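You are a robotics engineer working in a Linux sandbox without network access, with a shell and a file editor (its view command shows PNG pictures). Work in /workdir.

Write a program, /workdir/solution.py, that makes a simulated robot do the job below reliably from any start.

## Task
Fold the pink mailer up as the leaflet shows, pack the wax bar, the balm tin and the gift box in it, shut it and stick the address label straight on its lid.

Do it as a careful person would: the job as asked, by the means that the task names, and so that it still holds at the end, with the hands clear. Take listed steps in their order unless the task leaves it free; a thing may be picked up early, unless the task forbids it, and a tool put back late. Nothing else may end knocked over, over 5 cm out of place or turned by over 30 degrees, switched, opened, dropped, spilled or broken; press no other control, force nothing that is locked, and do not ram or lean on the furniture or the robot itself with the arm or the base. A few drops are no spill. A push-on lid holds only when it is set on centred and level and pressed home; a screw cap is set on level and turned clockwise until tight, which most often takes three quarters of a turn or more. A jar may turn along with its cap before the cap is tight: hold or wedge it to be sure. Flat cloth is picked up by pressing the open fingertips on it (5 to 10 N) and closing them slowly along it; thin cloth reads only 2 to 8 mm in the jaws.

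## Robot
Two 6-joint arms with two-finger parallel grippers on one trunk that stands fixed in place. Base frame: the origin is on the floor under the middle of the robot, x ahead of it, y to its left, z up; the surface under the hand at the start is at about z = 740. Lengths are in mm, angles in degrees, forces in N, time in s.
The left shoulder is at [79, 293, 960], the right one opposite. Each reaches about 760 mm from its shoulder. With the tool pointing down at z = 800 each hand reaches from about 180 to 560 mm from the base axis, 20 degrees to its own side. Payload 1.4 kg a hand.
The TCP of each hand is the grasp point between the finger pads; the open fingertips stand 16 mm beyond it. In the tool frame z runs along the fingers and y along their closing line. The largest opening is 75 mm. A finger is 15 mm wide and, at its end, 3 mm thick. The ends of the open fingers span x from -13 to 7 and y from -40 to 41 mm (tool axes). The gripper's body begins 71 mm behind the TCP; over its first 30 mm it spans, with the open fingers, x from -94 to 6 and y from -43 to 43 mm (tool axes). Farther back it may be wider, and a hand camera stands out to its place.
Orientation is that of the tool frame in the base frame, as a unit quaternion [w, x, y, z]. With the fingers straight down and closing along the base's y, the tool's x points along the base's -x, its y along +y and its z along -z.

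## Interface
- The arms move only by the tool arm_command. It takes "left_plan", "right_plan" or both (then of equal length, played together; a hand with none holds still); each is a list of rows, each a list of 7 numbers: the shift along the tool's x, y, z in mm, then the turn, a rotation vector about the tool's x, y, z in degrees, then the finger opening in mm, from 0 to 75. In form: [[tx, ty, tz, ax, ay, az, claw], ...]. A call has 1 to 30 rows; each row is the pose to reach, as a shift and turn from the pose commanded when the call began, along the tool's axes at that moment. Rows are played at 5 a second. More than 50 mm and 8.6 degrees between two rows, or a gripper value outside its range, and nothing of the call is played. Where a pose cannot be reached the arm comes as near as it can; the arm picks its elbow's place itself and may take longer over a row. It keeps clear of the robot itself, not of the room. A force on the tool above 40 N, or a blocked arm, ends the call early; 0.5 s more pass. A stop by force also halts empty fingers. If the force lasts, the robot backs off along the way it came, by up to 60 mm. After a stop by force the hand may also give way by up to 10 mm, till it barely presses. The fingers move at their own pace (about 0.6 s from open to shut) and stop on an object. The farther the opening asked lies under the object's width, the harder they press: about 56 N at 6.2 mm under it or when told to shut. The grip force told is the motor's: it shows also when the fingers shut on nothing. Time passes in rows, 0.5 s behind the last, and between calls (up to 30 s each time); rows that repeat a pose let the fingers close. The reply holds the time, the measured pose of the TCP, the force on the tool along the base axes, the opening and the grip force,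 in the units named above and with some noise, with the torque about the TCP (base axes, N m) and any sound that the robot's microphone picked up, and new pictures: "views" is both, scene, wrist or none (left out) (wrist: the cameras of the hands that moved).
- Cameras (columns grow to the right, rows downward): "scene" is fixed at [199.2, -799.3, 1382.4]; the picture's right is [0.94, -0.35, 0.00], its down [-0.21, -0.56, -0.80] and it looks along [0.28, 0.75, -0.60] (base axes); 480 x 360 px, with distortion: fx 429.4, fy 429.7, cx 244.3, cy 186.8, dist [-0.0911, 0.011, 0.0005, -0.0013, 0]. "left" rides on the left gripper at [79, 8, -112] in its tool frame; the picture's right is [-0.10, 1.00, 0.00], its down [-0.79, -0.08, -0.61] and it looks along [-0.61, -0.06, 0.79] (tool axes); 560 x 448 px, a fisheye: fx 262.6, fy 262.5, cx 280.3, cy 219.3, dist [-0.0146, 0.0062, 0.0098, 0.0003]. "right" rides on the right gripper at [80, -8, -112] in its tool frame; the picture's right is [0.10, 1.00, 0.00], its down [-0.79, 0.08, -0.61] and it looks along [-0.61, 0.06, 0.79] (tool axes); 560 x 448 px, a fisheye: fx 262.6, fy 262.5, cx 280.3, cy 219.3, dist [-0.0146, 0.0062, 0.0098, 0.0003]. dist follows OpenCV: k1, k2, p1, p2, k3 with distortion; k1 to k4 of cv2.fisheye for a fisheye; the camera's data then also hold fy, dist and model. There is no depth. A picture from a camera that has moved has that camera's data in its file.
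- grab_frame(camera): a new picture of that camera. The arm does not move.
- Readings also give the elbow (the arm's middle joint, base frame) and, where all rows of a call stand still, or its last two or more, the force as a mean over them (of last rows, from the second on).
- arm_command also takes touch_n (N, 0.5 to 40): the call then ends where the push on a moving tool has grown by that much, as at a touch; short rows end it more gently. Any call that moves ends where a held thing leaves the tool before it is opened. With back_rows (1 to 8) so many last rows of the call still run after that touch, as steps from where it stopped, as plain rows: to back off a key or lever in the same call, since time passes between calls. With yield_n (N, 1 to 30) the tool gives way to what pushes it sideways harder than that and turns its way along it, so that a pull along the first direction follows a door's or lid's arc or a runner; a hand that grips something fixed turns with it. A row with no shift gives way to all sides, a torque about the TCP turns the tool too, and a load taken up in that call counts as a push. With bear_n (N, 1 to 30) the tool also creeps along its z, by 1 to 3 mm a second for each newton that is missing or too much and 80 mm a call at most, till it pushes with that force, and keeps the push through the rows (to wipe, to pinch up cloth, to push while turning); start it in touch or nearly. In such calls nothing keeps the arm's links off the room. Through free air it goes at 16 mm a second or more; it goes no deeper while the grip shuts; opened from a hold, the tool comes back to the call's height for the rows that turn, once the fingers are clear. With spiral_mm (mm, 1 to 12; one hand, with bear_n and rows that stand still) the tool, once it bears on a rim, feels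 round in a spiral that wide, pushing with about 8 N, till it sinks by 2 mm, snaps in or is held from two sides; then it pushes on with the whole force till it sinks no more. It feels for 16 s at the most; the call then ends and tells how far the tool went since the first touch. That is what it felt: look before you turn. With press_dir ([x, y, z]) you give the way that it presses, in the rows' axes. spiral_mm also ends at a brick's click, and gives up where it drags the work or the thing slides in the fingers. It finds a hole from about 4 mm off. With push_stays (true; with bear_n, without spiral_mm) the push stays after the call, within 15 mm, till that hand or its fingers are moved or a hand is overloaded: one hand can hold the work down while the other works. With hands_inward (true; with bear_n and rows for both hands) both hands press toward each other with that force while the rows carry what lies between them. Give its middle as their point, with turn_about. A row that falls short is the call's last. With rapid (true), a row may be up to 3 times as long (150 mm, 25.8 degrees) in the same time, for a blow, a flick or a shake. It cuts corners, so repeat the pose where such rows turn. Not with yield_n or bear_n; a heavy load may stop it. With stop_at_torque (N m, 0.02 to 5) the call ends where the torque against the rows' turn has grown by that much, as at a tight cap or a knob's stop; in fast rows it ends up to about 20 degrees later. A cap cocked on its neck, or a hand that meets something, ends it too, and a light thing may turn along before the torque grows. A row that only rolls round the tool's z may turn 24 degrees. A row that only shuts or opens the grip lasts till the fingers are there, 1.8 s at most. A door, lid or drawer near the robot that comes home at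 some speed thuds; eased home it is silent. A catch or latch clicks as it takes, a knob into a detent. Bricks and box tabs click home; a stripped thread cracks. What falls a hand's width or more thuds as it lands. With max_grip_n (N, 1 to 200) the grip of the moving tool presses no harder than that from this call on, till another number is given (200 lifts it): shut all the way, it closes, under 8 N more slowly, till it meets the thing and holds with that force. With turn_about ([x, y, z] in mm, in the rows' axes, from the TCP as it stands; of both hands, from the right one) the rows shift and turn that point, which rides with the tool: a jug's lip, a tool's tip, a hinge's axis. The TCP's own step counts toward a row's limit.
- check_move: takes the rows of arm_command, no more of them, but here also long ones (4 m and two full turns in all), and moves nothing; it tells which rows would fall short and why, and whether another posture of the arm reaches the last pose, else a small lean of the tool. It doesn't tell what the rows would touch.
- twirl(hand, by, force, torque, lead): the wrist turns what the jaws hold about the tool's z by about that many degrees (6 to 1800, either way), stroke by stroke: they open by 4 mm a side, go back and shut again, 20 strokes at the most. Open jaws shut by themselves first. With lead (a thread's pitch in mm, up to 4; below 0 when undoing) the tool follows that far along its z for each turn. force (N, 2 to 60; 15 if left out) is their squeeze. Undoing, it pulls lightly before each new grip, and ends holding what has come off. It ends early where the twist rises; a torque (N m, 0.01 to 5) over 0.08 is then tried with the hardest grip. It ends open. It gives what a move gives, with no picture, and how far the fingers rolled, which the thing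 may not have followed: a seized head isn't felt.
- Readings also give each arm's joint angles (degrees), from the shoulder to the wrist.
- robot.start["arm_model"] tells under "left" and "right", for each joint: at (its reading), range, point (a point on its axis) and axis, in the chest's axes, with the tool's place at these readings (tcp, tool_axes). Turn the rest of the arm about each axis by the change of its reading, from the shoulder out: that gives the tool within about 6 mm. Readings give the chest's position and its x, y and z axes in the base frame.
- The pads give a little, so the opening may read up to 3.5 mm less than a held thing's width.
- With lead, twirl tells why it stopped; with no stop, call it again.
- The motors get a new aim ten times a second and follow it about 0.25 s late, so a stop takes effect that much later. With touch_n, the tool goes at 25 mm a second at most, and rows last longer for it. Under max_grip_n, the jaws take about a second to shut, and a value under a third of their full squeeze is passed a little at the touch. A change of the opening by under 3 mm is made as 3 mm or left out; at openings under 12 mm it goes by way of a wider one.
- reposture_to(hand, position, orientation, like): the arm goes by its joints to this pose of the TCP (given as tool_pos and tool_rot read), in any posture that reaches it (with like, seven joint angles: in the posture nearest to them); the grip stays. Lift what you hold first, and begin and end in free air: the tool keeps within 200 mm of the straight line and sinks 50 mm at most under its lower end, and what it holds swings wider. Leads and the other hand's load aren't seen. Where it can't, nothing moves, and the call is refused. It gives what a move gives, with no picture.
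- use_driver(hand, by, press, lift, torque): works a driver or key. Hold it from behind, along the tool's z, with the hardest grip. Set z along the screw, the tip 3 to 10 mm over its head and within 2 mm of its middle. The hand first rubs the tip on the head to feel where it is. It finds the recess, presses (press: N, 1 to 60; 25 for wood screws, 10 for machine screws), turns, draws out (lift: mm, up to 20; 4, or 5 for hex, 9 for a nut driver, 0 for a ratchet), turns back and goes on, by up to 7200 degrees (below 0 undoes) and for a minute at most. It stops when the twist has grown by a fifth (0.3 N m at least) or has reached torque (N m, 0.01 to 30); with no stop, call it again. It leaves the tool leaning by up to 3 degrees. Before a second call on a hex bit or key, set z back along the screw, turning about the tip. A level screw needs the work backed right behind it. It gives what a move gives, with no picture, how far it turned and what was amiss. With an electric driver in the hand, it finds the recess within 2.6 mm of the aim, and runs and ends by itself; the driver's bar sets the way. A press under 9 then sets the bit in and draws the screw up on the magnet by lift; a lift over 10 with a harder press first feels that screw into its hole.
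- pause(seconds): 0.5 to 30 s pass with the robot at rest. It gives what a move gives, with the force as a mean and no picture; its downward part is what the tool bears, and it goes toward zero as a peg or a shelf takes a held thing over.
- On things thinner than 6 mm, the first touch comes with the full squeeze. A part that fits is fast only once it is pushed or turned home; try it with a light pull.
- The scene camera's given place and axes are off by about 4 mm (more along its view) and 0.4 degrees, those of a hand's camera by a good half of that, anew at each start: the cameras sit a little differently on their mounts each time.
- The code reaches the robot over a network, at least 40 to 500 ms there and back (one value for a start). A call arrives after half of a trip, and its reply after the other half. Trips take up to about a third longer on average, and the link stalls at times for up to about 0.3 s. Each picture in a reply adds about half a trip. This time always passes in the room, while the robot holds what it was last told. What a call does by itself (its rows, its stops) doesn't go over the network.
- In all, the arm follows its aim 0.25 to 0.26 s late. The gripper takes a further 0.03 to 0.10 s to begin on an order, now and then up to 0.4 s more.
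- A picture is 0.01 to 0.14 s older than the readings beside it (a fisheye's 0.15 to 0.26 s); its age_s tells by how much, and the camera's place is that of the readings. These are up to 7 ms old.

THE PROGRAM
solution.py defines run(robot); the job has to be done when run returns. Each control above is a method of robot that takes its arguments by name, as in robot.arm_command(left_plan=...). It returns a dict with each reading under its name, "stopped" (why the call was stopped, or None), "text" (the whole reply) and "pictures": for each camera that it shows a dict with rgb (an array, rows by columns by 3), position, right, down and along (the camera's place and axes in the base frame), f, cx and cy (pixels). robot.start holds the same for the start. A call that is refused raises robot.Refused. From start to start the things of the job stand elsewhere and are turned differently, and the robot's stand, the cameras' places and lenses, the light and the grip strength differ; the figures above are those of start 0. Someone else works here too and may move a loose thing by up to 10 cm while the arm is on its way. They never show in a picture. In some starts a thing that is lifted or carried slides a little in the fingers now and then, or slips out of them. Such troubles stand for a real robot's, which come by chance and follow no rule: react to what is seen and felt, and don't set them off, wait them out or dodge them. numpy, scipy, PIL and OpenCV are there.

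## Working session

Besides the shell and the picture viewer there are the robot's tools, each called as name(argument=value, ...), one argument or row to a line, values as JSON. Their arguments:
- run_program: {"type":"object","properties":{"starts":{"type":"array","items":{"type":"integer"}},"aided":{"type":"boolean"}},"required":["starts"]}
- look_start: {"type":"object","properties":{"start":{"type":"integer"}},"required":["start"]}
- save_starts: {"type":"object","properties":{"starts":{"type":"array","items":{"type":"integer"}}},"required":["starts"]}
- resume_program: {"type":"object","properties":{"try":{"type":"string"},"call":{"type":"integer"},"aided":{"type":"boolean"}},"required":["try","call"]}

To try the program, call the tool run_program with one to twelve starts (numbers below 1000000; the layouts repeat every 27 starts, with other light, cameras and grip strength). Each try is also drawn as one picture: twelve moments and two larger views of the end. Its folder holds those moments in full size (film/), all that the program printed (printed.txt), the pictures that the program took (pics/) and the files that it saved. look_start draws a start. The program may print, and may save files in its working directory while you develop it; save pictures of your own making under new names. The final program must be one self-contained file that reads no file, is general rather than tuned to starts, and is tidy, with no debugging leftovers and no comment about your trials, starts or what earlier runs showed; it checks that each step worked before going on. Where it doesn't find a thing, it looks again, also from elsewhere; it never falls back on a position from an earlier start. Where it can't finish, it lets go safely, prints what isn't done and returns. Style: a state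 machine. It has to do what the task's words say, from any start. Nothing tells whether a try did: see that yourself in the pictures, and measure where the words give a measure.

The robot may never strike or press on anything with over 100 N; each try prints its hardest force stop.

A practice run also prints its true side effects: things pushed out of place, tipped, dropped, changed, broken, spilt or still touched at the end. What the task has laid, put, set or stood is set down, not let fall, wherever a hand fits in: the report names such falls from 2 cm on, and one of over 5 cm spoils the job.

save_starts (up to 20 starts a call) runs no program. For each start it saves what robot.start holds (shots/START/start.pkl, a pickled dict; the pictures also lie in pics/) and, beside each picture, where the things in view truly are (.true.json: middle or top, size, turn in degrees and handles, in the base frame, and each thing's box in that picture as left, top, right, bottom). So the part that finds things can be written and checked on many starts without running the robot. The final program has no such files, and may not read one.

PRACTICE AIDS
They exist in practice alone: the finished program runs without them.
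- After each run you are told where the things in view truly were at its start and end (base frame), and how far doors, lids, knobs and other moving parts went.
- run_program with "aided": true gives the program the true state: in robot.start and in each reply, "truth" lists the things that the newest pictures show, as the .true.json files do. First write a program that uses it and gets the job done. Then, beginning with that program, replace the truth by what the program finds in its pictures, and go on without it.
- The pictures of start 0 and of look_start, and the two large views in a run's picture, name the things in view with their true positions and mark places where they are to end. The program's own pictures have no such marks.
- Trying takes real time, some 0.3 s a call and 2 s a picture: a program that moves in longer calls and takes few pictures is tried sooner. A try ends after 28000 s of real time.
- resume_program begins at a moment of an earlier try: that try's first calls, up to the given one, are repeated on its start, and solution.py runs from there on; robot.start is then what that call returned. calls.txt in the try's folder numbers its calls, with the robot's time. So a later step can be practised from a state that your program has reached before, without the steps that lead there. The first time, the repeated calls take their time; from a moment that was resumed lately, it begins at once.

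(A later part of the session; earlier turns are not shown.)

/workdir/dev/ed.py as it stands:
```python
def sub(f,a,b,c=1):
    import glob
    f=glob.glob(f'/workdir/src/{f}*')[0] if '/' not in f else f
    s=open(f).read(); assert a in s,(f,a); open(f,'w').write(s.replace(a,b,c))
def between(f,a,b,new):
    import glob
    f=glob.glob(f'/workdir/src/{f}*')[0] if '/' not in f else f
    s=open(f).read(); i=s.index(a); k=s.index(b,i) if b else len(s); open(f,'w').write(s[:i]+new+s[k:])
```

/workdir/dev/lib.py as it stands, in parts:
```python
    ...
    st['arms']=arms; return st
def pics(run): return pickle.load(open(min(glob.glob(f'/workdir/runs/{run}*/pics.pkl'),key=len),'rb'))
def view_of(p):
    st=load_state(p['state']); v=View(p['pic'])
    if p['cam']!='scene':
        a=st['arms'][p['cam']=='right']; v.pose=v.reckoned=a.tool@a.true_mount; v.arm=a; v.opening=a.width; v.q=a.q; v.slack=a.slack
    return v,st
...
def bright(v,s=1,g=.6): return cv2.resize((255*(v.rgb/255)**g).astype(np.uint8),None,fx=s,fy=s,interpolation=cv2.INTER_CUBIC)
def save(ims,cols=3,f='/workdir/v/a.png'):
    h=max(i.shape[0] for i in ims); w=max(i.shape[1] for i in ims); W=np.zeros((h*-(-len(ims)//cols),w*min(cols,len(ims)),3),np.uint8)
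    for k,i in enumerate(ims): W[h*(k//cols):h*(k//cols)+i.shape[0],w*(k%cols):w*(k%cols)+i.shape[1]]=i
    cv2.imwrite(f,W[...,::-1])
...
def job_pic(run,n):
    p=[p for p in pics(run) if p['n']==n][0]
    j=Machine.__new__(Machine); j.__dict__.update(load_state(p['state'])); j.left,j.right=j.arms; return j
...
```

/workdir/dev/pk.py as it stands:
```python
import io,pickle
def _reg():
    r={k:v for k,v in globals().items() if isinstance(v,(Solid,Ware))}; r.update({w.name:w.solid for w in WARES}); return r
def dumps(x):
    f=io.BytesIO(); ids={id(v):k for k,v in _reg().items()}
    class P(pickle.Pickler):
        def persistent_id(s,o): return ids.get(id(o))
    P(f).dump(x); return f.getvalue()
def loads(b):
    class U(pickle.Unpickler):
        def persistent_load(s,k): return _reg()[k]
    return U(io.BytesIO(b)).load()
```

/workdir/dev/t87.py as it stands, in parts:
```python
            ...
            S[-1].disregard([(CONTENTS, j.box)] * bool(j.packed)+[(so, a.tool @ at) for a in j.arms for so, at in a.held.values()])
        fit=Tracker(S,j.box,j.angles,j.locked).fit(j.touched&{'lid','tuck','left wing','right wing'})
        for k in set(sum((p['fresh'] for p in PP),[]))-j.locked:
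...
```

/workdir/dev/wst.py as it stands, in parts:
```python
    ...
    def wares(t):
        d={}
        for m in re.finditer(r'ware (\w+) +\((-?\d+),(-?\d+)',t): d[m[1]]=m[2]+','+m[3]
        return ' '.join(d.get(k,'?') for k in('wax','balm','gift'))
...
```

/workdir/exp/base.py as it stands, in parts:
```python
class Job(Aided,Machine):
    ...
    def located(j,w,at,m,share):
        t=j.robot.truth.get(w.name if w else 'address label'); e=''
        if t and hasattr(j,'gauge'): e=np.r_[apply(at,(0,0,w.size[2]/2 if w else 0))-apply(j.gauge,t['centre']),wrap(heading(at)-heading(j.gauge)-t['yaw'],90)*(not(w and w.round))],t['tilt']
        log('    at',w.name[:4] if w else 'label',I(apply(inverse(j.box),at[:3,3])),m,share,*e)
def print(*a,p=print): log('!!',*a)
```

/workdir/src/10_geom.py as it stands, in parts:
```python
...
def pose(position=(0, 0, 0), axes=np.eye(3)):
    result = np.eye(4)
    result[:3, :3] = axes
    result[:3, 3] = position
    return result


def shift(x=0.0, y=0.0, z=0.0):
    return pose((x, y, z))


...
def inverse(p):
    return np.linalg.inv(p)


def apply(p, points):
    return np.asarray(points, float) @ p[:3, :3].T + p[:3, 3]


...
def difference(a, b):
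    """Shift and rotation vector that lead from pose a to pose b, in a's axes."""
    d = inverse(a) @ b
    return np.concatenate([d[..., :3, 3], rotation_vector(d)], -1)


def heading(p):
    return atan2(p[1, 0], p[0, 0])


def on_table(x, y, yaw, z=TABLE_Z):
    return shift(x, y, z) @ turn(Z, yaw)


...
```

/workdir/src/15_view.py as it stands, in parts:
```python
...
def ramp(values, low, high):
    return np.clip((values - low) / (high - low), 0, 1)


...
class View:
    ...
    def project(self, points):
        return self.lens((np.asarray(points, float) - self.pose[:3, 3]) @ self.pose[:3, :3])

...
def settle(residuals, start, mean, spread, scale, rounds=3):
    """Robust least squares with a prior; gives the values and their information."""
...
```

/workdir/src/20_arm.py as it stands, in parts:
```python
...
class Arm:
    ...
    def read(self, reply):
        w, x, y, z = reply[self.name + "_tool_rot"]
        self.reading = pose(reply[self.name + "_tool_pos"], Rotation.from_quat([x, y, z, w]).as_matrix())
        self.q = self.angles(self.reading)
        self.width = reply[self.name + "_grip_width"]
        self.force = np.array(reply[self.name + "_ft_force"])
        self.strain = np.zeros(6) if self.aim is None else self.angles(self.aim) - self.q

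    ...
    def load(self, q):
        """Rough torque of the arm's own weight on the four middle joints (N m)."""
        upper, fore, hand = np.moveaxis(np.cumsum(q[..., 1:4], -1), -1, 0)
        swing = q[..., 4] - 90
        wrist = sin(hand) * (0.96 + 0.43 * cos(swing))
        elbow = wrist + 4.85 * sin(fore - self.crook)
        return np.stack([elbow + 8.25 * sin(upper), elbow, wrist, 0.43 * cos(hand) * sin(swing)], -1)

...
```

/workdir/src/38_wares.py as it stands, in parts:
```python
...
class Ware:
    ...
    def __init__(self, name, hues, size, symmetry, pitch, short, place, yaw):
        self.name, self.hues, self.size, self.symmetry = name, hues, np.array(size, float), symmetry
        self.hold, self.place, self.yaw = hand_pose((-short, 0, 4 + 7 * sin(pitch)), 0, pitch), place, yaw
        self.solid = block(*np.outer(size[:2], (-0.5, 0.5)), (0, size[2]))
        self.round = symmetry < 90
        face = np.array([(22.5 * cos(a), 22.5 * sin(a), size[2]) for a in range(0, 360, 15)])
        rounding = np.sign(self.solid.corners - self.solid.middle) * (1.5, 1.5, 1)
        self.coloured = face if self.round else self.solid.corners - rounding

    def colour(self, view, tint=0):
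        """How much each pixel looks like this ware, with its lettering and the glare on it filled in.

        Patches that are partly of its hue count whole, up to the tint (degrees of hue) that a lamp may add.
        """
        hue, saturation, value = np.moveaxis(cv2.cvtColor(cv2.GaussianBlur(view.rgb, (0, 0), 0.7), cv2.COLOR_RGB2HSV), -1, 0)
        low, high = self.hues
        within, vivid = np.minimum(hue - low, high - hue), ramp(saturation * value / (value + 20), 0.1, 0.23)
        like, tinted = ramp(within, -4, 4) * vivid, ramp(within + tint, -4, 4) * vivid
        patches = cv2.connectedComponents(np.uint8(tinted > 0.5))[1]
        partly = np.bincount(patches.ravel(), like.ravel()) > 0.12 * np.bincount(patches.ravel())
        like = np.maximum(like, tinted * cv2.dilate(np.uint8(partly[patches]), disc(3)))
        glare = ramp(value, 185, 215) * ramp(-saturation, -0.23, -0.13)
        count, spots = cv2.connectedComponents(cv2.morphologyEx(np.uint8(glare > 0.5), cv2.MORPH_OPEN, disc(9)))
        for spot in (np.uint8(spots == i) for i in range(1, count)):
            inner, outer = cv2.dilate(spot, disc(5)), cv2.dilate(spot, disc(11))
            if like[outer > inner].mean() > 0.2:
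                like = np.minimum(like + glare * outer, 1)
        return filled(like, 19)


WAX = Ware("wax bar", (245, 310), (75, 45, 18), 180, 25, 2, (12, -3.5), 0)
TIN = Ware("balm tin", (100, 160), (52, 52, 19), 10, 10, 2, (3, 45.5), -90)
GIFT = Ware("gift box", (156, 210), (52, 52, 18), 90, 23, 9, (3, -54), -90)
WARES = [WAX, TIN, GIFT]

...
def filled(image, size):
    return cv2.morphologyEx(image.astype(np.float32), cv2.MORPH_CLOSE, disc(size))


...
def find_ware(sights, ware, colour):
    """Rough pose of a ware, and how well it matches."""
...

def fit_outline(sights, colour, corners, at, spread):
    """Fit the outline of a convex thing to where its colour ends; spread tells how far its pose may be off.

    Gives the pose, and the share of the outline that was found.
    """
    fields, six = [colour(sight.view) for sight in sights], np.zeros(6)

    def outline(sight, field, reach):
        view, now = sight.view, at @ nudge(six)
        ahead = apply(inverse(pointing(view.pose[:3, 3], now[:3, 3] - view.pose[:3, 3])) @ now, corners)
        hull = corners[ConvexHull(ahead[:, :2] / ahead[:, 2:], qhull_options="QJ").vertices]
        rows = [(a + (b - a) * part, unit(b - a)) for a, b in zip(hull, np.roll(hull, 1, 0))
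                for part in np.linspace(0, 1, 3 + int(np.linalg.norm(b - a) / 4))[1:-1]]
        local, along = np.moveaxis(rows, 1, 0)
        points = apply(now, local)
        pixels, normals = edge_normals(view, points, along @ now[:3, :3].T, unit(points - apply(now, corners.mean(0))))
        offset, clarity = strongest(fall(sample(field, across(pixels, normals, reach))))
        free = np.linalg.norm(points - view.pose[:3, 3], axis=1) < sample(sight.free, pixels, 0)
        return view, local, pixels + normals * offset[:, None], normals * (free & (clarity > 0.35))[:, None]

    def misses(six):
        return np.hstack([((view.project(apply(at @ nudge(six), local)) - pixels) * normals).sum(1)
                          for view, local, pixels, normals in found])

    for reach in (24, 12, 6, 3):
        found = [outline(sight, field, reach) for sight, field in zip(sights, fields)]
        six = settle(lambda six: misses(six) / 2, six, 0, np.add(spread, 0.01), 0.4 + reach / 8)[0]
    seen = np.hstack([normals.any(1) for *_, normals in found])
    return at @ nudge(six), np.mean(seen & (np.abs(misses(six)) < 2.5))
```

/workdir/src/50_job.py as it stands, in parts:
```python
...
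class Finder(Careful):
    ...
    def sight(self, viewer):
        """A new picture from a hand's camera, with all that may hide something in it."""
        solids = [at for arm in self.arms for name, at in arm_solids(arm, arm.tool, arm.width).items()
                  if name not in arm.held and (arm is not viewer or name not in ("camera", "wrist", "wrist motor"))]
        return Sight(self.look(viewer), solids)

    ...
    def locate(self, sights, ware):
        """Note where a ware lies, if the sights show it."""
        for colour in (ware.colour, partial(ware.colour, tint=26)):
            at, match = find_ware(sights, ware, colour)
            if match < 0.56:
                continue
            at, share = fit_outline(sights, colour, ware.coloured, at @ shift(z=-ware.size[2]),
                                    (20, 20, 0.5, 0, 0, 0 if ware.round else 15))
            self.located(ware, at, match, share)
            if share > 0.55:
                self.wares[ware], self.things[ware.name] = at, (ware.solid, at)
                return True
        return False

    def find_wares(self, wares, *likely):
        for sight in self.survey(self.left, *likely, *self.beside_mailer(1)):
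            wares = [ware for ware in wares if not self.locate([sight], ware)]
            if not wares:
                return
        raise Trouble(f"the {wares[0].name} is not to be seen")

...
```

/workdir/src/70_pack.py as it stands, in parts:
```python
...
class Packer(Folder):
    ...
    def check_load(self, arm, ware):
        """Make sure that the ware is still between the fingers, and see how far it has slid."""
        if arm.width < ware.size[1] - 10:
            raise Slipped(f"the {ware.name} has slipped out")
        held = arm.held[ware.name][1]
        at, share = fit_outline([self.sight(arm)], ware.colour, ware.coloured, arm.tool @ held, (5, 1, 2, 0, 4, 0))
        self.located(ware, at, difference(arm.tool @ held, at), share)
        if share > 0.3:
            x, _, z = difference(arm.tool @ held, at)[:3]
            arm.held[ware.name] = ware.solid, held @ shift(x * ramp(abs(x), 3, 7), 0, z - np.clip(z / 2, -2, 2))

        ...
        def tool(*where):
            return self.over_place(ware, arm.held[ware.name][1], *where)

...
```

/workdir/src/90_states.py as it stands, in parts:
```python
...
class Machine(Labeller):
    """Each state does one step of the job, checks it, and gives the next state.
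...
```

```bash
cd /workdir && cat src/90_states.py
```

```text
# ---------------------------------------------------------------- the states

ROOM_TO_ROLL = block((-70, 70), (-245, 245), (50, 110))
ROOM_TO_SHUT = block((-70, 100), (-200, 200), (50, 110))
ROOM_TO_PICK = block((-60, 60), (-52, 52), (70, 250))


class Machine(Labeller):
    """Each state does one step of the job, checks it, and gives the next state.

    A state that raises Trouble is entered again after the hands have made room and looked anew.
    """

    TRIES = 5

    def work(self):
        state, failures = self.finding_the_mailer, Counter()
        while state:
            if state not in (self.making_room, self.giving_up):
                self.step = state
            stage = self.step, len(self.packed)
            self.attempt = failures[stage]
            try:
                state = state()
                self.reached(state)
            except Exception as trouble:        # also a refused call, or a fit that fails
                log(*traceback.format_exc().splitlines()[-6:] * (not isinstance(trouble, Trouble)))
                if isinstance(trouble, Slipped):
                    self.left.held, self.right.held = {}, {}
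                print(f"Trouble while {self.step.__name__.replace('_', ' ')}: {trouble}.")
                failures[stage] += 1
                state = self.making_room if failures[stage] < self.TRIES else self.giving_up

    def back_off(self, arm):
        """Ease off, open the fingers and draw a hand out of the mailer."""
        arm.holding = None
        if apply(arm.tool, TIP)[2] < TABLE_Z + 165 or arm.width < 70:
            self.let_go(arm, np.clip(arm.width + 12, 36, 75))
            self.move(arm, self.reachable(arm, shift(z=40) @ arm.goal))

    def making_room(self):
        idle = [arm for arm in self.arms if not (arm.holding and arm.width > 0.8) and not arm.held]
        for arm in idle:
            self.back_off(arm)
        if self.step != self.finding_the_mailer:
            self.inspect(*idle, unsure=self.touched)
        return self.step

    def giving_up(self):
        print(f"Not done: {self.step.__name__.replace('_', ' ')}, and the steps after it.")
        for arm in self.arms:
            with suppress(Exception):
                for _, held in arm.held.values():
                    self.move(arm, shift(z=TRAY_Z - (arm.tool @ held)[2, 3]) @ arm.goal, stride=6)
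            with suppress(Exception):
                self.back_off(arm)
                self.move(arm, self.reachable(arm, shift(y=arm.side * 50, z=80) @ arm.goal))
        return None

    def expect(self, name, least, most=180):
        if not least <= self.angles.get(name, 0) <= most:
            raise Trouble(f"the {name} stands at {self.angles.get(name, 0):.0f} degrees")

    def lacks(self, name, least):
        return self.angles.get(name, 0) < least

    def best_place(self, works=(), room=None, wares=(), yaws=(0,), nearest=0):
        """The handiest place at which the mailer, a room round it and the hands at their stops keep clear of things.

        It leaves room to pack the wares. Also tells whether the present place will do as well.
        """
        boards = mailer_solids(self.box, self.angles)
        taken = {**self.things, **{ware: (ROOM_TO_PICK, pose(self.wares[ware][:3, 3])) for ware in wares}}
        works = [*works, *[(self.left, Stop(self.over_place(ware, inverse(ware.hold), rise, 8), 56))
                           for ware in wares for rise in (0, 90)]]

        def leeway(change, least):
            if change is not changes[0]:
                moved = {name: (solid, change @ at) for name, (solid, at) in boards.items()}
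                least = 2 * gap(moved, taken, least / 2 + 1)[0] - 2
                if least < -4 and gap(moved, self.things, 0)[0] < -1:
                    return -60
                if room:
                    least = 2 * gap({"room": (room, change @ self.box)}, self.things, least / 2 + 1)[0] - 2
            for arm, stop in works:
                if least > -20:
                    hand = arm_solids(arm, change @ stop.tool, stop.opening)
                    least = gap(hand, self.things, gap(hand, PLATFORM, least + 5)[0] - 5)[0]
            return least

        places = np.array([self.box] + [on_table(x, y, yaw) for x in range(350, 471, 10) if x >= nearest
                                        for y in range(-170, 120, 8) for yaw in yaws])
        changes = list(places @ inverse(self.box))
        ease = np.min([[18] * len(places)] + [arm.margin(changes @ stop.tool) + 4 for arm, stop in works], 0) * 1.0
        x, y = places[:, :2, 3].T
        costs = 2 * np.abs(x - 420) + np.abs(y + 10) + 6 * np.abs([heading(place) for place in places])
        best = None
        for i in np.argsort((costs - 30 * ease)[1:]) + 1:
            if best is None or costs[i] - 30 * ease[i] < costs[best] - 30 * ease[best]:
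                ease[i] = leeway(changes[i], ease[i])
                best = min(i, best or i, key=lambda k: costs[k] - 30 * ease[k])
        present = leeway(changes[0], ease[0])
        log('   place', np.r_[places[best, :2, 3], heading(places[best]), present, ease[best]].round())
        return places[best], present > min(ease[best], 14) - 4 and x[0] >= nearest - 5

    def place_for(self, arm, flap, **limits):
        rows = [flap.landing, flap.lifting[1], *flap.rows[:4]]
        return self.best_place([(arm, self.under(flap, *row)) for row in rows], **limits)

    def centre_mailer(self, room, wares=()):
        """Carry the mailer, which the hands hold, to its best place."""
        target, _ = self.best_place(room=room, wares=wares)
        if np.abs(difference(self.box, target) * (1, 1, 0, 0, 0, 4)).max() > 12:
            self.carry(target)

    def shift_mailer(self):
        """Move the open mailer by a side wall, if it is in the way or out of place."""
        self.inspect(*self.arms)
        target, _ = self.best_place(room=ROOM_TO_SHUT, wares=[ware for ware in set(WARES) - self.packed if not self.in_mailer(ware)])
        if np.abs(difference(self.box, target) * (1, 0.7, 0, 0, 0, 3.5)).max() > 14:
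            self.take_wall(self.right)
            self.carry(target)
            self.let_go(self.right)
            self.inspect(*self.arms)

    def make_way(self, arm, flap):
        """Bring the blank to where a hand can raise a flap, and pin it with the other hand."""
        other = self.other(arm)
        if arm.holding:
            self.let_go(arm)
            self.inspect(*self.arms)
        target, will_do = self.place_for(arm, flap, yaws=(0, arm.side * 8, arm.side * 16))
        if not will_do:
            if other.holding:
                self.let_go(other)
            self.slide(self.right, target)
            self.inspect(*self.arms)
        self.keep_pinned(other)

    def keep_pinned(self, arm, places=(35, 20)):
        if not arm.holding:
            self.pin(arm, places)
            self.inspect(self.other(arm))

    def ensure(self, arm, name, least, fold):
        """Make a fold unless it is there, and check it."""
        if self.lacks(name, least):
            fold(arm)
            self.inspect(arm, unsure=[name])
        self.expect(name, least)

    def confirm(self, arm, name, least):
        """Check a fold from a second place, as a flap that stands edge on to the camera does not show."""
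        self.reach(arm, self.reachable(arm, shift(50) @ self.lookout(arm)), 75)
        self.track([name])
        self.expect(name, least)

    def finding_the_mailer(self):
        self.find_mailer()
        self.calibrate()
        self.table_edge = self.box[0, 3] - 142
        stand, clarity = find_stand([self.sight(arm) for arm in self.arms], self.box)
        log('stand', stand[:2, 3], heading(stand), clarity)
        if clarity > 0.25:
            self.things["leaflet"] = STAND, stand
        return self.finding_the_other_things

    def finding_the_other_things(self):
        self.find_wares(WARES)
        x, y = self.wares[GIFT][:2, 3] - self.wares[TIN][:2, 3]
        self.things["tray"] = TRAY, on_table(*self.wares[WAX][:2, 3], atan2(y, x))
        self.find_label()
        return self.placing_the_blank

    def placing_the_blank(self):
        """The finger needs some table in front of the blank, so this comes no nearer than it was laid."""
        self.inspect(*self.arms)
        for _ in range(4):
            target, will_do = self.place_for(self.right, front_wall(self.right), nearest=min(self.table_edge + 140, 470))
            if will_do and abs(heading(self.box)) < 12:
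                return self.raising_the_front_wall
            self.drag(target)
            self.inspect(*self.arms)
        raise Trouble("the blank does not come along")

    def raising_the_front_wall(self):
        if self.attempt and self.left.holding and self.lacks("front", 5):
            self.let_go(self.left)
            return self.placing_the_blank
        self.keep_pinned(self.left, ((22, 35, 10)[self.attempt % 3], 35))
        self.ensure(self.right, "front", 73, self.raise_front)
        self.let_go(self.left)
        self.inspect(self.left)
        return self.folding_the_right_ears

    def fold_ears(self, arm):
        self.make_way(arm, back_ear(arm))
        self.ensure(arm, arm.name + " front ear", 58, self.fold_front_ear)
        self.confirm(arm, arm.name + " front ear", 58)
        self.ensure(arm, arm.name + " back ear", 58, self.fold_flat_ear)

    def folding_the_right_ears(self):
        self.fold_ears(self.right)
        return self.folding_the_left_ears

    def folding_the_left_ears(self):
        self.fold_ears(self.left)
        return self.raising_the_left_side

    def fold_side(self, arm):
        if self.lacks(arm.name + " outer", 22):
            self.make_way(arm, side_wall(arm))
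        self.ensure(arm, arm.name + " outer", 22, self.raise_side)

    def raising_the_left_side(self):
        self.fold_side(self.left)
        return self.raising_the_right_side

    def raising_the_right_side(self):
        self.fold_side(self.right)
        self.let_go(self.left)
        self.inspect(self.left)
        return self.raising_the_back_wall

    def raising_the_back_wall(self):
        """The hands take turns at the back ears; each turns the wall as far as its wrist goes."""
        arm = self.left if self.right.holding else self.right
        other = self.other(arm)
        if not arm.holding:
            self.take_ear(arm, "back")
        if other.holding:
            self.centre_mailer(ROOM_TO_ROLL)
            self.let_go(other)
            self.inspect(other)
        angle = self.heave(arm, "back", 88, 7)
        self.inspect(other, unsure=["back"])
        self.expect("back", angle - 15)
        if angle < 20:
            raise Trouble("the back wall does not come up")
        return self.standing_the_walls_upright if arm is self.left and angle > 86 else self.raising_the_back_wall

    def standing_the_walls_upright(self):
        """The side walls fit only while the front and back walls lean out a little."""
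        if not self.left.holding:
            return self.raising_the_back_wall
        if not 84 < self.angles["front"] < 89:
            self.take_ear(self.right, "front")
            self.heave(self.right, "front", *((89, 3) if self.lacks("front", 86) else (87, 0)))
            self.let_go(self.right)
            self.inspect(self.right, unsure=["front"])
            self.expect("front", 81, 93)
        self.hold_ears(self.right)
        self.let_go(self.left)
        self.inspect(self.left, unsure=["front", "back", "left outer"])
        return self.leaning_the_lid_back

    def leaning_the_lid_back(self):
        if not self.right.holding:
            return self.raising_the_back_wall
        if not self.lacks("lid", -12):
            self.lean_lid(self.left)
            self.inspect(self.left, unsure=["lid"])
        self.expect("lid", -45, -12)
        return self.rolling_the_left_wall

    def finish_wall(self, arm):
        """Roll a side wall in and press it till both its tabs click."""
        if arm.name + " inner" not in self.locked:
            if self.clicks < 2:
                self.roll_side(arm)
                self.square_wall(arm)
                self.press_tabs(arm)
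            if not self.clicks and not DRY:
                raise Trouble("the tabs do not click home")
            self.lock(*finished_wall(arm))
            self.clicks = 0
        if not arm.holding:
            self.keep_wall(arm)

    def rolling_the_left_wall(self):
        if not self.right.holding and "left inner" not in self.locked:
            return self.raising_the_back_wall
        self.finish_wall(self.left)
        if self.right.holding:
            self.let_go(self.right)
        self.inspect(self.right, unsure=["right outer"])
        return self.rolling_the_right_wall

    def rolling_the_right_wall(self):
        if not self.left.holding:
            self.keep_wall(self.left)
            self.inspect(self.right)
        self.finish_wall(self.right)
        self.lock("front", "back")
        self.centre_mailer(ROOM_TO_SHUT, WARES)
        for arm, rise in ((self.right, 100), (self.left, 70)):
            if arm.holding:
                self.let_go(arm, rise=rise)
        return self.packing

    def packing(self):
        if self.attempt and not self.left.held:
            self.shift_mailer()
            self.count_contents(self.left)
        ware = next((ware for ware in WARES if ware not in self.packed), None)
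        if ware is None:
            return self.folding_the_wings
        if not self.left.held:
            self.find_wares([ware], self.wares[ware][:2, 3])
            self.pick(self.left, ware)
        self.inspect(self.right)
        self.put(self.left, ware)
        self.count_contents(self.left)
        if ware not in self.packed:
            raise Trouble(f"the {ware.name} does not lie in its place")
        return self.packing

    def folding_the_wings(self):
        for arm in self.arms:
            if arm.holding:
                self.let_go(arm)
        self.shift_mailer()
        if any(self.lacks(wing, 50) for wing in WINGS):
            self.turn_wings()
            self.inspect(*self.arms, unsure=["lid", *WINGS])
        for wing in WINGS:
            self.expect(wing, 50)
        return self.squaring_the_wings

    def squaring_the_wings(self):
        """Creased far enough, the wings spring back to stand square, and then fit between the side walls."""
        if self.attempt:
            self.shift_mailer()
        peaks = dict.fromkeys(self.arms, 150 + 3 * min(self.attempt, 2))
        for least in (86, 85, 84):
            self.squeeze_wings(peaks)
            self.inspect(*self.arms, unsure=["lid", *WINGS])
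            if not any(self.lacks(wing, least) for wing in WINGS):
                return self.creasing_the_tuck_flap
            peaks = {arm: peak + 3 * self.lacks(arm.name + " wing", least) for arm, peak in peaks.items()}
        raise Trouble("the wings do not stay square")

    def steady_mailer(self):
        if not self.left.holding:
            self.take_wall(self.left)
            self.inspect(self.right)

    def creasing_the_tuck_flap(self):
        self.steady_mailer()
        if self.lacks("tuck", 50):
            self.crease_tuck(self.right)
            self.inspect(self.right, unsure=["lid", "tuck"])
        self.expect("tuck", 50)
        return self.tucking_the_flap_in

    def tucking_the_flap_in(self):
        if self.left.holding:
            self.let_go(self.left)
        self.inspect(*self.arms, unsure=["lid", "tuck"])
        self.lock(*WINGS)
        if self.lacks("lid", 66):
            self.pinch_ridge(self.right)
            self.lower_ridge(self.right)
            self.push_home(self.right)
            self.inspect(*self.arms, unsure=["lid", "tuck"])
        self.expect("lid", 66)
        return self.pressing_the_lid_shut

    def pressing_the_lid_shut(self):
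        if self.lacks("lid", 66):
            return self.tucking_the_flap_in
        self.ensure(self.right, "lid", 86, self.press_lid)
        return self.taking_the_label

    def taking_the_label(self):
        self.find_label()
        turned = heading(self.box) > 12
        try:
            self.take_label(self.right, -5 if turned else 6)
        except NoRoom:
            if turned:
                raise
            return self.turning_the_mailer
        return self.sticking_the_label_on

    def turning_the_mailer(self):
        """The wrist cannot turn the label far to the right, so the mailer is turned to meet it."""
        self.turn_mailer(20 - heading(self.box))
        self.inspect(*self.arms)
        if heading(self.box) <= 12:
            raise Trouble("the mailer does not turn")
        return self.pressing_the_lid_shut

    def sticking_the_label_on(self):
        if not self.right.held:
            return self.taking_the_label if self.label_on_lid() is None else self.smoothing_the_label
        self.lay_label(self.right)
        return self.smoothing_the_label

    def smoothing_the_label(self):
        if self.attempt and self.label_on_lid() is None:
            return self.taking_the_label
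        self.smooth_label(self.left)
        self.inspect(self.right, self.left)
        offset = self.label_on_lid()
        if offset is None:
            raise Trouble("the label is not on the lid")
        if abs(offset[5]) > 8:
            print(f"Not done: the label sticks {abs(offset[5]):.0f} degrees askew.")
        return self.checking_the_lid

    def checking_the_lid(self):
        self.inspect(*self.arms, unsure=["lid"])
        self.ensure(self.right, "lid", 85, self.press_lid)
        return None
```

```bash
cd /workdir && cat > /tmp/t1.py <<'E'
exec(open('dev/lib.py').read())
P=pics('155_start3061')
print([k for k in P[0].keys()])
for n in (359,362):
    p=[p for p in P if p['n']==n][0]
    v,st=view_of(p); j=job_pic('155_start3061',n)
    j.look=lambda a:v
    s=j.sight(j.left)
    at,match=find_ware([s],WAX,WAX.colour)
    print(n,'rough',at[:3,3],heading(at),match)
    a=at@shift(z=-18)
    for k in range(3):
        a,share=fit_outline([s],WAX.colour,WAX.coloured,a,(20,20,.5,0,0,15))
        print('   fit',a[:3,3],round(heading(a),1),round(share,2))
    t=p.get('truth')
    if t: print([x for x in t if 'wax' in str(x.get('name',''))] if isinstance(t,list) else str(t)[:300])
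E
python3 /tmp/t1.py; grep -n "def find_flat" -A32 src/*.py | cut -d- -f3- | head -50
```

```text
['n', 'cam', 'pic', 'truth', 'ang', 'fresh', 'state']
359 rough [454. 236. 762.] 90.0 0.8768141
   fit [459.5 232.7 743.9] 92.8 0.7
   fit [459.5 232.7 743.7] 92.9 0.7
   fit [459.6 232.7 743.6] 92.9 0.7
{'pink mailer': {'name': 'pink mailer', 'centre': [424.0, -5.0, 741.0], 'size': [186.0, 113.0, 3.0], 'yaw': -90.0, 'tilt': 0, 'foot_top_z': [740.0, 743.0]}, 'wax bar': {'name': 'wax bar', 'centre': [452.0, 234.0, 753.0], 'size': [75.0, 45.0, 18.0], 'yaw': -87.0, 'tilt': 0, 'foot_top_z': [744.0, 762.
362 rough [450. 232. 762.] 90.0 0.9229457
   fit [451.6 218.2 744.4] 91.9 0.69
   fit [451.6 218.5 744.7] 92.0 0.69
   fit [451.7 218.7 745. ] 92.0 0.69
{'pink mailer': {'name': 'pink mailer', 'centre': [424.0, -5.0, 741.0], 'size': [186.0, 113.0, 3.0], 'yaw': -90.0, 'tilt': 0, 'foot_top_z': [740.0, 743.0]}, 'wax bar': {'name': 'wax bar', 'centre': [452.0, 234.0, 753.0], 'size': [75.0, 45.0, 18.0], 'yaw': -87.0, 'tilt': 0, 'foot_top_z': [744.0, 762.
src/15_view.py:100:def find_flat(votes, layers, z, yaws, cell=4.0):
    """Where a flat pattern matches the votes of some pictures best, and how well.

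    votes holds pairs of a view and an image; layers holds pairs of outlines and their value.
    """
    half = int(max(np.linalg.norm(np.vstack(outlines)[:, :2], axis=1).max() for outlines, _ in layers) / cell) + 1
    xs, ys = [np.arange(low - half * cell, high + half * cell, cell) for low, high in ((170, 760), (-620, 620))]
    grid = np.stack([*np.meshgrid(xs, ys, indexing="ij"), np.full((len(xs), len(ys)), z)], -1)
    plan = np.clip(sum(sample(image, view.project(grid), 0) for view, image in votes), -1, 1).astype(np.float32)
    matches = []
    for yaw in yaws:
        shape = np.zeros((2 * half + 1, 2 * half + 1), np.float32)
        for outlines, value in layers:
            for outline in outlines:
                cv2.fillPoly(shape, [np.round(apply(turn(Z, yaw), outline)[:, 1::-1] / cell + half).astype(np.int32)], value)
        _, score, _, (j, i) = cv2.minMaxLoc(cv2.matchTemplate(plan, shape, cv2.TM_CCORR))
        matches.append((on_table(xs[i + half], ys[j + half], yaw, z), score / shape[shape > 0].sum()))
    return max(matches, key=lambda match: match[1])


def settle(residuals, start, mean, spread, scale, rounds=3):
    """Robust least squares with a prior; gives the values and their information."""
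    x = np.array(start, float)
    prior = 1 / np.asarray(spread, float)**2
    for _ in range(rounds):
        e = residuals(x)
        slopes = np.stack([(residuals(x + d) - e) / 0.01 for d in np.eye(len(x)) * 0.01], 1)
        weighted = slopes.T / (1 + (e / scale)**2)
        information = weighted @ slopes + np.diag(prior)
        x -= np.linalg.solve(information, weighted @ e + prior * (x - mean))
    return x, information
```

```bash
cd /workdir && cat > /tmp/t2.py <<'E'
exec(open('dev/lib.py').read())
src=open('src/38_wares.py').read(); src=src[src.index('def fit_outline'):]
exec(src.replace('def fit_outline(sights, colour, corners, at, spread)','def fo(sights, colour, corners, at, spread, reaches, dbg=None)').replace('for reach in (24, 12, 6, 3):','for reach in reaches:').replace("        six = settle(","        dbg is not None and dbg.append(found[0])\n        six = settle("))
P=pics('155_start3061'); ims=[]
for n in (359,362):
    p=[p for p in P if p['n']==n][0]
    v,st=view_of(p); j=job_pic('155_start3061',n)
    j.look=lambda a:v
    s=j.sight(j.left)
    at,match=find_ware([s],WAX,WAX.colour)
    for R in ((24,12,6,3),(12,6,3),(8,6,3)):
        d=[]
        a,share=fo([s],WAX.colour,WAX.coloured,at@shift(z=-18),(20,20,.5,0,0,15),R,d)
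        print(n,R,a[:3,3],round(heading(a),1),round(share,2))
        if R[0]==24:
            im=bright(v,3); f=cv2.resize(WAX.colour(v),None,fx=3,fy=3); im[...,1]=np.uint8(im[...,1]*.6+100*f)
            _,loc,px,nm=d[0]
            for q,m in zip(px,nm): cv2.circle(im,tuple(np.int32(q*3+1)),3,(255,255,0) if m.any() else (255,0,0),-1)
            c=np.int32(v.project(at[None,:3,3])[0]*3); ims.append(im[max(c[1]-200,0):c[1]+200,max(c[0]-220,0):c[0]+220])
save(ims)
E
python3 /tmp/t2.py; grep -n "def strongest" -A10 src/*.py | cut -d- -f3-; grep -n "def fall" -A6 src/*.py | cut -d- -f3-;  grep -n "def across" -A5 src/*.py | cut -d- -f3-
```

```text
359 (24, 12, 6, 3) [459.5 232.7 743.9] 92.8 0.7
359 (12, 6, 3) [459.3 232.7 743.9] 93.0 0.7
359 (8, 6, 3) [458.8 232.8 743.8] 93.4 0.79
362 (24, 12, 6, 3) [451.6 218.2 744.4] 91.9 0.69
362 (12, 6, 3) [451.1 229.6 744.4] 92.3 0.73
362 (8, 6, 3) [451.1 229.6 744.4] 92.3 0.73
src/15_view.py:91:def strongest(scores):
    """Offset (pixels) and height of the highest peak in each row."""
    before, here, after = scores[:, :-2], scores[:, 1:-1], scores[:, 2:]
    peaks = np.where((here >= before) & (here > after), here, 0)
    at = np.arange(len(scores)), peaks.argmax(1)
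    fine = 0.5 * (after[at] - before[at]) / np.maximum(2 * here[at] - before[at] - after[at], 1e-9)
    return (at[1] + np.clip(fine, -1, 1) - (here.shape[1] - 1) / 2) / 2, peaks[at]


def find_flat(votes, layers, z, yaws, cell=4.0):
    """Where a flat pattern matches the votes of some pictures best, and how well.
src/15_view.py:84:def fall(profiles):
    """How much the values fall at each place of the profiles."""
    weights = [-0.08, -0.17, -0.27, -0.29, -0.19, 0, 0.19, 0.29, 0.27, 0.17, 0.08]
    count = profiles.shape[1] - 10
    return -np.nan_to_num(sum(w * profiles[:, i:i + count] for i, w in enumerate(weights)))


src/15_view.py:79:def across(pixels, normals, reach):
    """Pixels at half-pixel steps along the normals."""
    return pixels[:, None] + normals[:, None] * np.arange(-reach - 3, reach + 3.1, 0.5)[:, None]


def fall(profiles):
```

View /workdir/v/a.png

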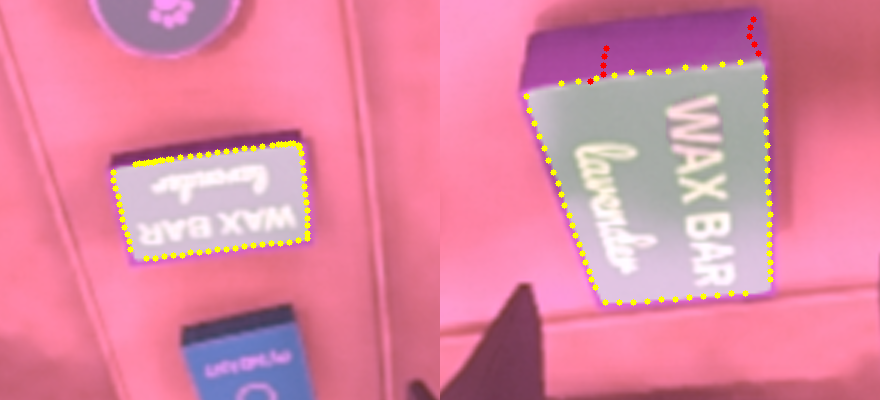

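```bash
cd /workdir && cat > /tmp/t3.py <<'E'
exec(open('dev/lib.py').read())
from multiprocessing import Pool
import re
def one(run):
    out=[]
    try: P=pickle.load(open(run+'/pics.pkl','rb'))
    except Exception: return out
    for p in P:
        if p['cam']!='left': continue
        v,st=view_of(p)
        if st['step'].__name__ if hasattr(st.get('step'),'__name__') else str(st.get('step')): pass
        if not {'front','back'}<=set(st['locked']) or st['angles'].get('left wing',0)>30: continue
        j=Machine.__new__(Machine); j.__dict__.update(st); j.left,j.right=j.arms; j.look=lambda a:v
        if j.left.held: continue
        s=j.sight(j.left)
        for w in (WAX,GIFT):
            t=p['truth'].get(w.name)
            if not t or w.name not in p['fresh']: continue
            c=np.array(t['centre'])
            if np.linalg.norm(c[:2]-j.left.tool[:2,3])>110: continue
            row=[]
            for colour in (w.colour,partial(w.colour,tint=26)):
                at,match=find_ware([s],w,colour)
                for corners in (w.coloured,w.coloured[w.coloured[:,2]>9]):
                    if match<.56: row.append((0,99)); continue
                    a,share=fit_outline([s],colour,corners,at@shift(z=-w.size[2]),(20,20,.5,0,0,15))
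                    row.append((share,np.linalg.norm(a[:2,3]-c[:2])))
            out.append((os.path.basename(run),p['n'],w.name,row))
    return out
runs=sorted(glob.glob('runs/155_*')+glob.glob('runs/151_*')+glob.glob('runs/148_*'))
with Pool(os.cpu_count()) as pool: R=sum(pool.map(one,runs),[])
pickle.dump(R,open('/tmp/R.pkl','wb'))
A=np.array([r[3] for r in R]); print(A.shape)
def rep(name,e): e=e[e<98]; print(name,len(e),np.percentile(e,(50,90,97,100)),(e>6).sum())
cur=np.where(A[:,0,0]>.55,A[:,0,1],np.where(A[:,2,0]>.55,A[:,2,1],99)); rep('current',cur)
for name,ix in (('all',[0,1,2,3]),('block+top',[0,1]),('block+tint',[0,2])):
    B=A[:,ix]; k=B[:,:,0].argmax(1); b=B[np.arange(len(B)),k]; rep(name,np.where(b[:,0]>.55,b[:,1],99))
for r,c in zip(R,cur):
    a=np.array(r[3])
    if 6<c<98 or 6<a[a[:,0].argmax(),1]<98: print(r[:3],' '.join(f'{s:.2f}/{e:.0f}' for s,e in r[3]))
E
nproc; time python3 /tmp/t3.py
```

```text
2
(0,)Traceback (most recent call last):
  File "/tmp/t3.py", line 35, in <module>
    cur=np.where(A[:,0,0]>.55,A[:,0,1],np.where(A[:,2,0]>.55,A[:,2,1],99)); rep('current',cur)
                 ~^^^^^^^
IndexError: too many indices for array: array is 1-dimensional, but 3 were indexed

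real	0m27.784s
user	0m45.525s
sys	0m2.500s
```

```bash
cd /workdir && cat > /tmp/t4.py <<'E'
exec(open('dev/lib.py').read())
p=[p for p in pics('155_start3061') if p['n']==362][0]
v,st=view_of(p); print(p['fresh'],p['cam'],st['locked'],st['arms'][0].held,st['angles'].get('left wing'))
E
python3 /tmp/t4.py
```

```text
['right top', 'right front ear', 'right inner', 'right outer', 'right back ear', 'front', 'right wing', 'left wing', 'left back ear', 'back'] left {'left back ear', 'right back ear', 'left inner', 'right top', 'left outer', 'right outer', 'right front ear', 'front', 'right inner', 'left top', 'back', 'left front ear'} {} 0.023632879100940314
```

```bash
cd /workdir && sed -i "s/if not t or w.name not in p\['fresh'\]: continue/if not t: continue/" /tmp/t3.py && time python3 /tmp/t3.py | head -50
```

```text
(325, 4, 2)
current 324 [ 3.2  6.4  9.3 20. ] 42
all 325 [2.5 4.9 5.8 7.8] 8
block+top 323 [ 2.6  5.1  6.4 13.8] 16
block+tint 324 [ 2.9  5.6  7.1 19.6] 24
('148_start1012', 411, 'gift box') 0.87/7 1.00/2 0.94/6 0.77/2
('148_start1014', 351, 'wax bar') 1.00/6 0.92/3 1.00/6 0.68/3
('148_start1014', 419, 'gift box') 0.79/7 1.00/1 0.97/6 1.00/1
('148_start1015', 340, 'wax bar') 0.90/6 0.80/1 1.00/3 0.68/6
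('148_start1015', 343, 'wax bar') 0.64/10 0.97/3 1.00/2 0.78/14
('148_start1015', 407, 'wax bar') 0.67/6 0.73/4 0.96/5 0.68/3
('148_start1015', 407, 'gift box') 0.95/8 1.00/3 0.98/8 1.00/2
('148_start1017', 370, 'wax bar') 1.00/6 0.68/4 1.00/6 0.68/4
('148_start1017', 456, 'gift box') 0.77/10 1.00/4 0.97/9 1.00/3
('148_start1018', 427, 'gift box') 0.74/8 1.00/2 0.97/7 1.00/1
('148_start1020', 446, 'gift box') 0.92/7 1.00/1 0.97/6 0.98/0
('148_start1022', 492, 'gift box') 0.68/7 1.00/1 0.71/5 1.00/2
('151_start3025', 456, 'gift box') 0.81/6 1.00/1 0.98/6 1.00/0
('151_start3026', 337, 'wax bar') 0.99/8 1.00/5 1.00/7 0.68/4
('151_start3026', 340, 'gift box') 1.00/6 0.46/8 0.95/5 0.50/9
('151_start3026', 406, 'gift box') 0.92/7 1.00/2 0.95/7 1.00/1
('151_start3031', 408, 'gift box') 0.92/6 1.00/1 0.97/6 0.90/0
('151_start3036', 419, 'gift box') 0.97/7 1.00/1 0.98/6 0.92/1
('151_start3041', 371, 'gift box') 0.90/6 0.27/9 1.00/6 0.48/12
('151_start3043', 422, 'gift box') 0.87/8 1.00/2 0.97/7 0.98/2
('151_start3045', 328, 'wax bar') 0.71/11 0.98/2 0.94/1 0.78/11
('155_start3056', 367, 'wax bar') 0.69/8 0.70/8 1.00/1 0.72/2
('155_start3056', 372, 'gift box') 0.60/13 0.75/1 0.97/1 0.58/12
('155_start3056', 392, 'wax bar') 0.64/8 0.68/7 0.94/2 0.75/2
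('155_start3061', 359, 'wax bar') 0.70/8 1.00/3 1.00/5 0.72/2
('155_start3061', 362, 'wax bar') 0.69/16 1.00/3 0.93/2 0.60/9
('155_start3061', 406, 'gift box') 1.00/6 1.00/2 1.00/5 0.75/3
('155_start3061', 409, 'gift box') 0.58/14 0.77/1 0.97/2 0.58/11
('155_start3061', 427, 'gift box') 0.77/8 1.00/2 0.87/8 1.00/2
('155_start3061', 429, 'wax bar') 0.71/14 0.68/6 0.76/12 0.85/5
('155_start3061', 432, 'gift box') 0.56/20 1.00/1 0.58/20 1.00/0
('155_start3061', 449, 'gift box') 0.79/9 1.00/3 0.94/8 1.00/2
('155_start3064', 382, 'gift box') 0.89/8 1.00/2 0.98/7 0.96/2
('155_start3069', 331, 'wax bar') 1.00/7 0.92/5 1.00/7 0.68/6
('155_start3069', 353, 'wax bar') 0.94/7 0.68/4 0.89/5 0.55/1
('155_start3069', 377, 'wax bar') 0.96/7 0.75/5 0.86/6 0.55/1
('155_start3069', 400, 'wax bar') 1.00/8 0.80/4 0.83/7 0.48/4
('155_start3069', 400, 'gift box') 0.82/12 1.00/5 0.94/11 1.00/5
('155_start3072', 408, 'gift box') 0.76/6 1.00/1 0.89/5 0.98/1
('155_start3073', 394, 'wax bar') 0.66/6 0.77/6 0.93/1 0.58/6
('155_start3073', 423, 'gift box') 0.58/13 0.90/2 0.97/1 0.67/12
('155_start3076', 402, 'gift box') 0.82/6 1.00/1 0.92/5 1.00/1
real	0m55.042s
user	1m37.038s
sys	0m1.304s
```

```bash
cd /workdir && cat > /tmp/e1.py <<'E'
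exec(open('dev/ed.py').read())
sub('38',"""        self.coloured = face if self.round else self.solid.corners - rounding
""","""        self.coloured = face if self.round else self.solid.corners - rounding
        self.top = self.coloured[self.coloured[:, 2] > size[2] / 2]
        self.colours = self.colour, partial(self.colour, tint=26)
""")
sub('38',"""        return filled(like, 19)
""",'''        return filled(like, 19)

    def fit(self, sights, guesses, spread):
        """The best fit from pairs of a colour and a rough pose. In some light only the top shows the colour."""
        fits = [fit_outline(sights, colour, corners, at, spread) for colour, at in guesses for corners in (self.coloured, self.top)]
        return max(fits, key=lambda fit: fit[1], default=(None, 0))
''')
between('50',"        for colour in (ware.colour, partial","    def find_wares",'''        matches = [(colour, *find_ware(sights, ware, colour)) for colour in ware.colours]
        at, share = ware.fit(sights, [(colour, at @ shift(z=-ware.size[2])) for colour, at, match in matches if match > 0.56],
                             (20, 20, 0.5, 0, 0, 0 if ware.round else 15))
        if share > 0.55:
            self.located(ware, at, 0, share)
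            self.wares[ware], self.things[ware.name] = at, (ware.solid, at)
        return share > 0.55

''')
sub('70',"""        at, share = fit_outline([self.sight(arm)], ware.colour, ware.coloured, arm.tool @ held, (5, 1, 2, 0, 4, 0))
""","""        at, share = ware.fit([self.sight(arm)], [(colour, arm.tool @ held) for colour in ware.colours], (5, 1, 2, 0, 4, 0))
""")
E
python3 /tmp/e1.py; cat > /tmp/t5.py <<'E'
exec(open('dev/lib.py').read())
from multiprocessing import Pool
def one(run):
    out=[]
    try: P=pickle.load(open(run+'/pics.pkl','rb'))
    except Exception: return out
    for p in P:
        if p['cam']!='left': continue
        v,st=view_of(p)
        if not {'front','back'}<=set(st['locked']) or st['angles'].get('left wing',0)>30: continue
        j=Machine.__new__(Machine); j.__dict__.update(st); j.left,j.right=j.arms; j.look=lambda a:v; j.located=lambda *a:None
        s=j.sight(j.left); arm=j.left
        m=p['truth'].get('pink mailer')
        for w in WARES:
            t=p['truth'].get(w.name)
            if not t: continue
            c=np.array(t['centre'])
            if w.name in arm.held:
                held=arm.held[w.name][1]; g=arm.tool@held; S=(5,1,2,0,4,0)
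                a0,s0=fit_outline([s],w.colour,w.coloured,g,S); a1,s1=w.fit([s],[(k,g) for k in w.colours],S)
                out.append(('held',w.name,os.path.basename(run),p['n'],apply(inverse(g),c)[0],difference(g,a0)[0],s0,difference(g,a1)[0],s1,difference(g,a0)[2],difference(g,a1)[2]))
            elif not arm.held and m and np.abs(difference(j.box,arm.tool)[:2]).max()<40 and arm.tool[2,2]<-.97:
                tb=on_table(*m['centre'][:2],m['yaw']+90); x,y,_=apply(inverse(tb),c)
                if abs(y)<85:
                    ok=j.locate([s],w)
                    out.append(('in',w.name,os.path.basename(run),p['n'],x,difference(j.box,j.wares[w])[0] if ok else np.nan))
    return out
runs=sorted(glob.glob('runs/155_*')+glob.glob('runs/151_*')+glob.glob('runs/148_*'))
with Pool(2) as pool: R=sum(pool.map(one,runs),[])
q=lambda e:np.nanpercentile(e,(0,5,50,95,100))
for w in WARES:
    H=np.array([r[4:] for r in R if r[:2]==('held',w.name)]); I=np.array([r[4:] for r in R if r[:2]==('in',w.name)])
    print(w.name,len(H),'old x',q(H[:,1]-H[:,0]),'share',q(H[:,2]*100),'z',q(H[:,5]),'\n      new x',q(H[:,3]-H[:,0]),'share',q(H[:,4]*100),'z',q(H[:,6]))
    print('   in',len(I),'true',q(I[:,0]),'seen',q(I[:,1]),'err',q(I[:,1]-I[:,0]),'missed',np.isnan(I[:,1]).sum(),np.sort(I[:,1])[:7])
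E
time python3 /tmp/t5.py
```

```text
wax bar 80 old x [-5.9 -5.8 -3.1  2.2 14.7] share [14.3 28.6 67.1 70.  70. ] z [0.3 1.2 5.1 6.8 7.2] 
      new x [-8.4 -8.3 -3.9 -0.8 -0.1] share [50.  64.3 68.6 71.4 74.3] z [0.4 3.2 5.6 8.3 8.4]
   in 109 true [-11.   6.   9.  14.  14.] seen [-8.1  5.5  8.9 13.  13.7] err [-3.2 -2.1 -0.5  1.8  3.1] missed 0 [-8.1 -8.  -7.9 -7.9  4.9  5.4  5.6]
balm tin 81 old x [-2.9 -0.3  2.1  5.   5.5] share [64.6 77.1 81.2 83.3 87.5] z [-0.9 -0.1  2.1  2.9  3.5] 
      new x [-2.9 -0.3  2.1  5.   5.5] share [66.7 79.2 81.2 83.3 87.5] z [-0.9  0.3  2.1  2.9  3.5]
   in 71 true [-2.9 -1.9  0.7  2.8  4. ] seen [-2.3 -1.9  0.2  2.4  3.1] err [-2.7 -1.8 -0.3  1.2  1.7] missed 1 [-2.3 -2.1 -1.9 -1.9 -1.9 -1.7 -1.7]
gift box 78 old x [-1.5 -0.2  2.6  5.4  8.9] share [37.1 48.1 58.1 62.9 66.1] z [-1.1  0.1  1.7  3.2  4. ] 
      new x [-5.2 -3.5  1.5  4.4  8.9] share [40.3 55.6 59.7 64.5 66.1] z [-1.1  0.1  1.7  3.4  4.6]
   in 36 true [-1.  -0.7  0.9  3.1  3.2] seen [0.2 0.2 1.8 3.9 4. ] err [-1.3 -0.9  0.9  2.5  3.3] missed 0 [0.2 0.2 0.2 0.6 1.  1.1 1.1]
real	1m4.164s
user	1m53.224s
sys	0m1.621s
```

```bash
cd /workdir && cat > /tmp/t6.py <<'E'
exec(open('dev/lib.py').read())
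from multiprocessing import Pool
def one(run):
    out=[]
    try: P=pickle.load(open(run+'/pics.pkl','rb'))
    except Exception: return out
    for p in P:
        if p['cam']!='left': continue
        v,st=view_of(p); arm=st['arms'][0]
        for w in (WAX,GIFT):
            t=p['truth'].get(w.name)
            if t and w.name in arm.held:
                j=Machine.__new__(Machine); j.__dict__.update(st); j.left,j.right=j.arms; j.look=lambda a:v
                s=j.sight(arm); g=arm.tool@arm.held[w.name][1]; x=apply(inverse(g),np.array(t['centre']))[0]
                F=[fit_outline([s],k,c,g,(5,1,2,0,4,0)) for k in w.colours for c in (w.coloured,w.top)]
                out.append((w.name,[(sh,difference(g,a)[0]-x,difference(g,a)[0],x) for a,sh in F]))
    return out
runs=sorted(glob.glob('runs/155_*')+glob.glob('runs/151_*')+glob.glob('runs/148_*'))
with Pool(2) as pool: R=sum(pool.map(one,runs),[])
q=lambda e:np.nanpercentile(e,(0,5,25,50,75,95,100))
for w in (WAX,GIFT):
    A=np.array([r[1] for r in R if r[0]==w.name]); print(w.name,'true',q(A[:,0,3]))
    for ix in ([0],[2],[0,1],[0,2],[0,1,2,3]):
        B=A[:,ix]; b=B[np.arange(len(B)),B[:,:,0].argmax(1)]
        used=b[:,2]*ramp(abs(b[:,2]),3,7)*(b[:,0]>.3)
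        print(ix,'err',q(b[:,1]),'left',q(b[:,3]-used),'share',round(b[:,0].min(),2))
E
python3 /tmp/t6.py
```

```text
wax bar true [-17.9 -16.   -1.9  -1.    0.2   2.8   2.8]
[0] err [-5.9 -5.8 -3.9 -3.1 -1.   2.2 14.7] left [-17.7  -2.3  -0.5   0.5   1.8   2.9   5.5] share 0.14
[2] err [-8.6 -8.3 -6.9 -5.7 -4.4 -2.7 -0.1] left [-1.   0.6  3.8  5.   6.1  7.6  8.4] share 0.49
[0, 1] err [-5.9 -5.8 -3.9 -3.2 -1.5  0.4  2.2] left [-4.5 -1.9 -0.5  0.7  1.8  2.9  5.5] share 0.23
[0, 2] err [-8.4 -8.3 -5.4 -3.9 -3.  -0.8 -0.1] left [-2.2 -1.1  0.4  1.8  4.1  7.3  8.4] share 0.5
[0, 1, 2, 3] err [-8.4 -8.3 -5.4 -3.9 -3.  -0.8 -0.1] left [-2.2 -1.1  0.4  1.8  4.1  7.3  8.4] share 0.5
gift box true [-16.5 -13.8  -3.5  -1.8  -0.6   1.8   5.2]
[0] err [-1.5 -0.2  1.1  2.6  3.4  5.4  8.9] left [-6.9 -4.1 -2.5 -1.6 -0.5  1.4  3.1] share 0.37
[2] err [-0.9 -0.4  0.6  2.5  3.1  5.4  8.5] left [-6.9 -4.1 -2.5 -1.5 -0.3  1.   3.1] share 0.4
[0, 1] err [-5.2 -4.2 -1.2  1.2  2.7  4.9  8.9] left [-6.9 -3.8 -2.2 -0.9  0.5  2.1  3.1] share 0.38
[0, 2] err [-0.9 -0.3  0.8  2.5  3.2  5.6  8.9] left [-6.9 -4.1 -2.5 -1.5 -0.3  1.   3.1] share 0.4
[0, 1, 2, 3] err [-5.2 -3.5 -0.2  1.5  2.8  4.4  8.9] left [-6.9 -4.1 -2.2 -0.9  0.2  1.5  3.1] share 0.4
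```

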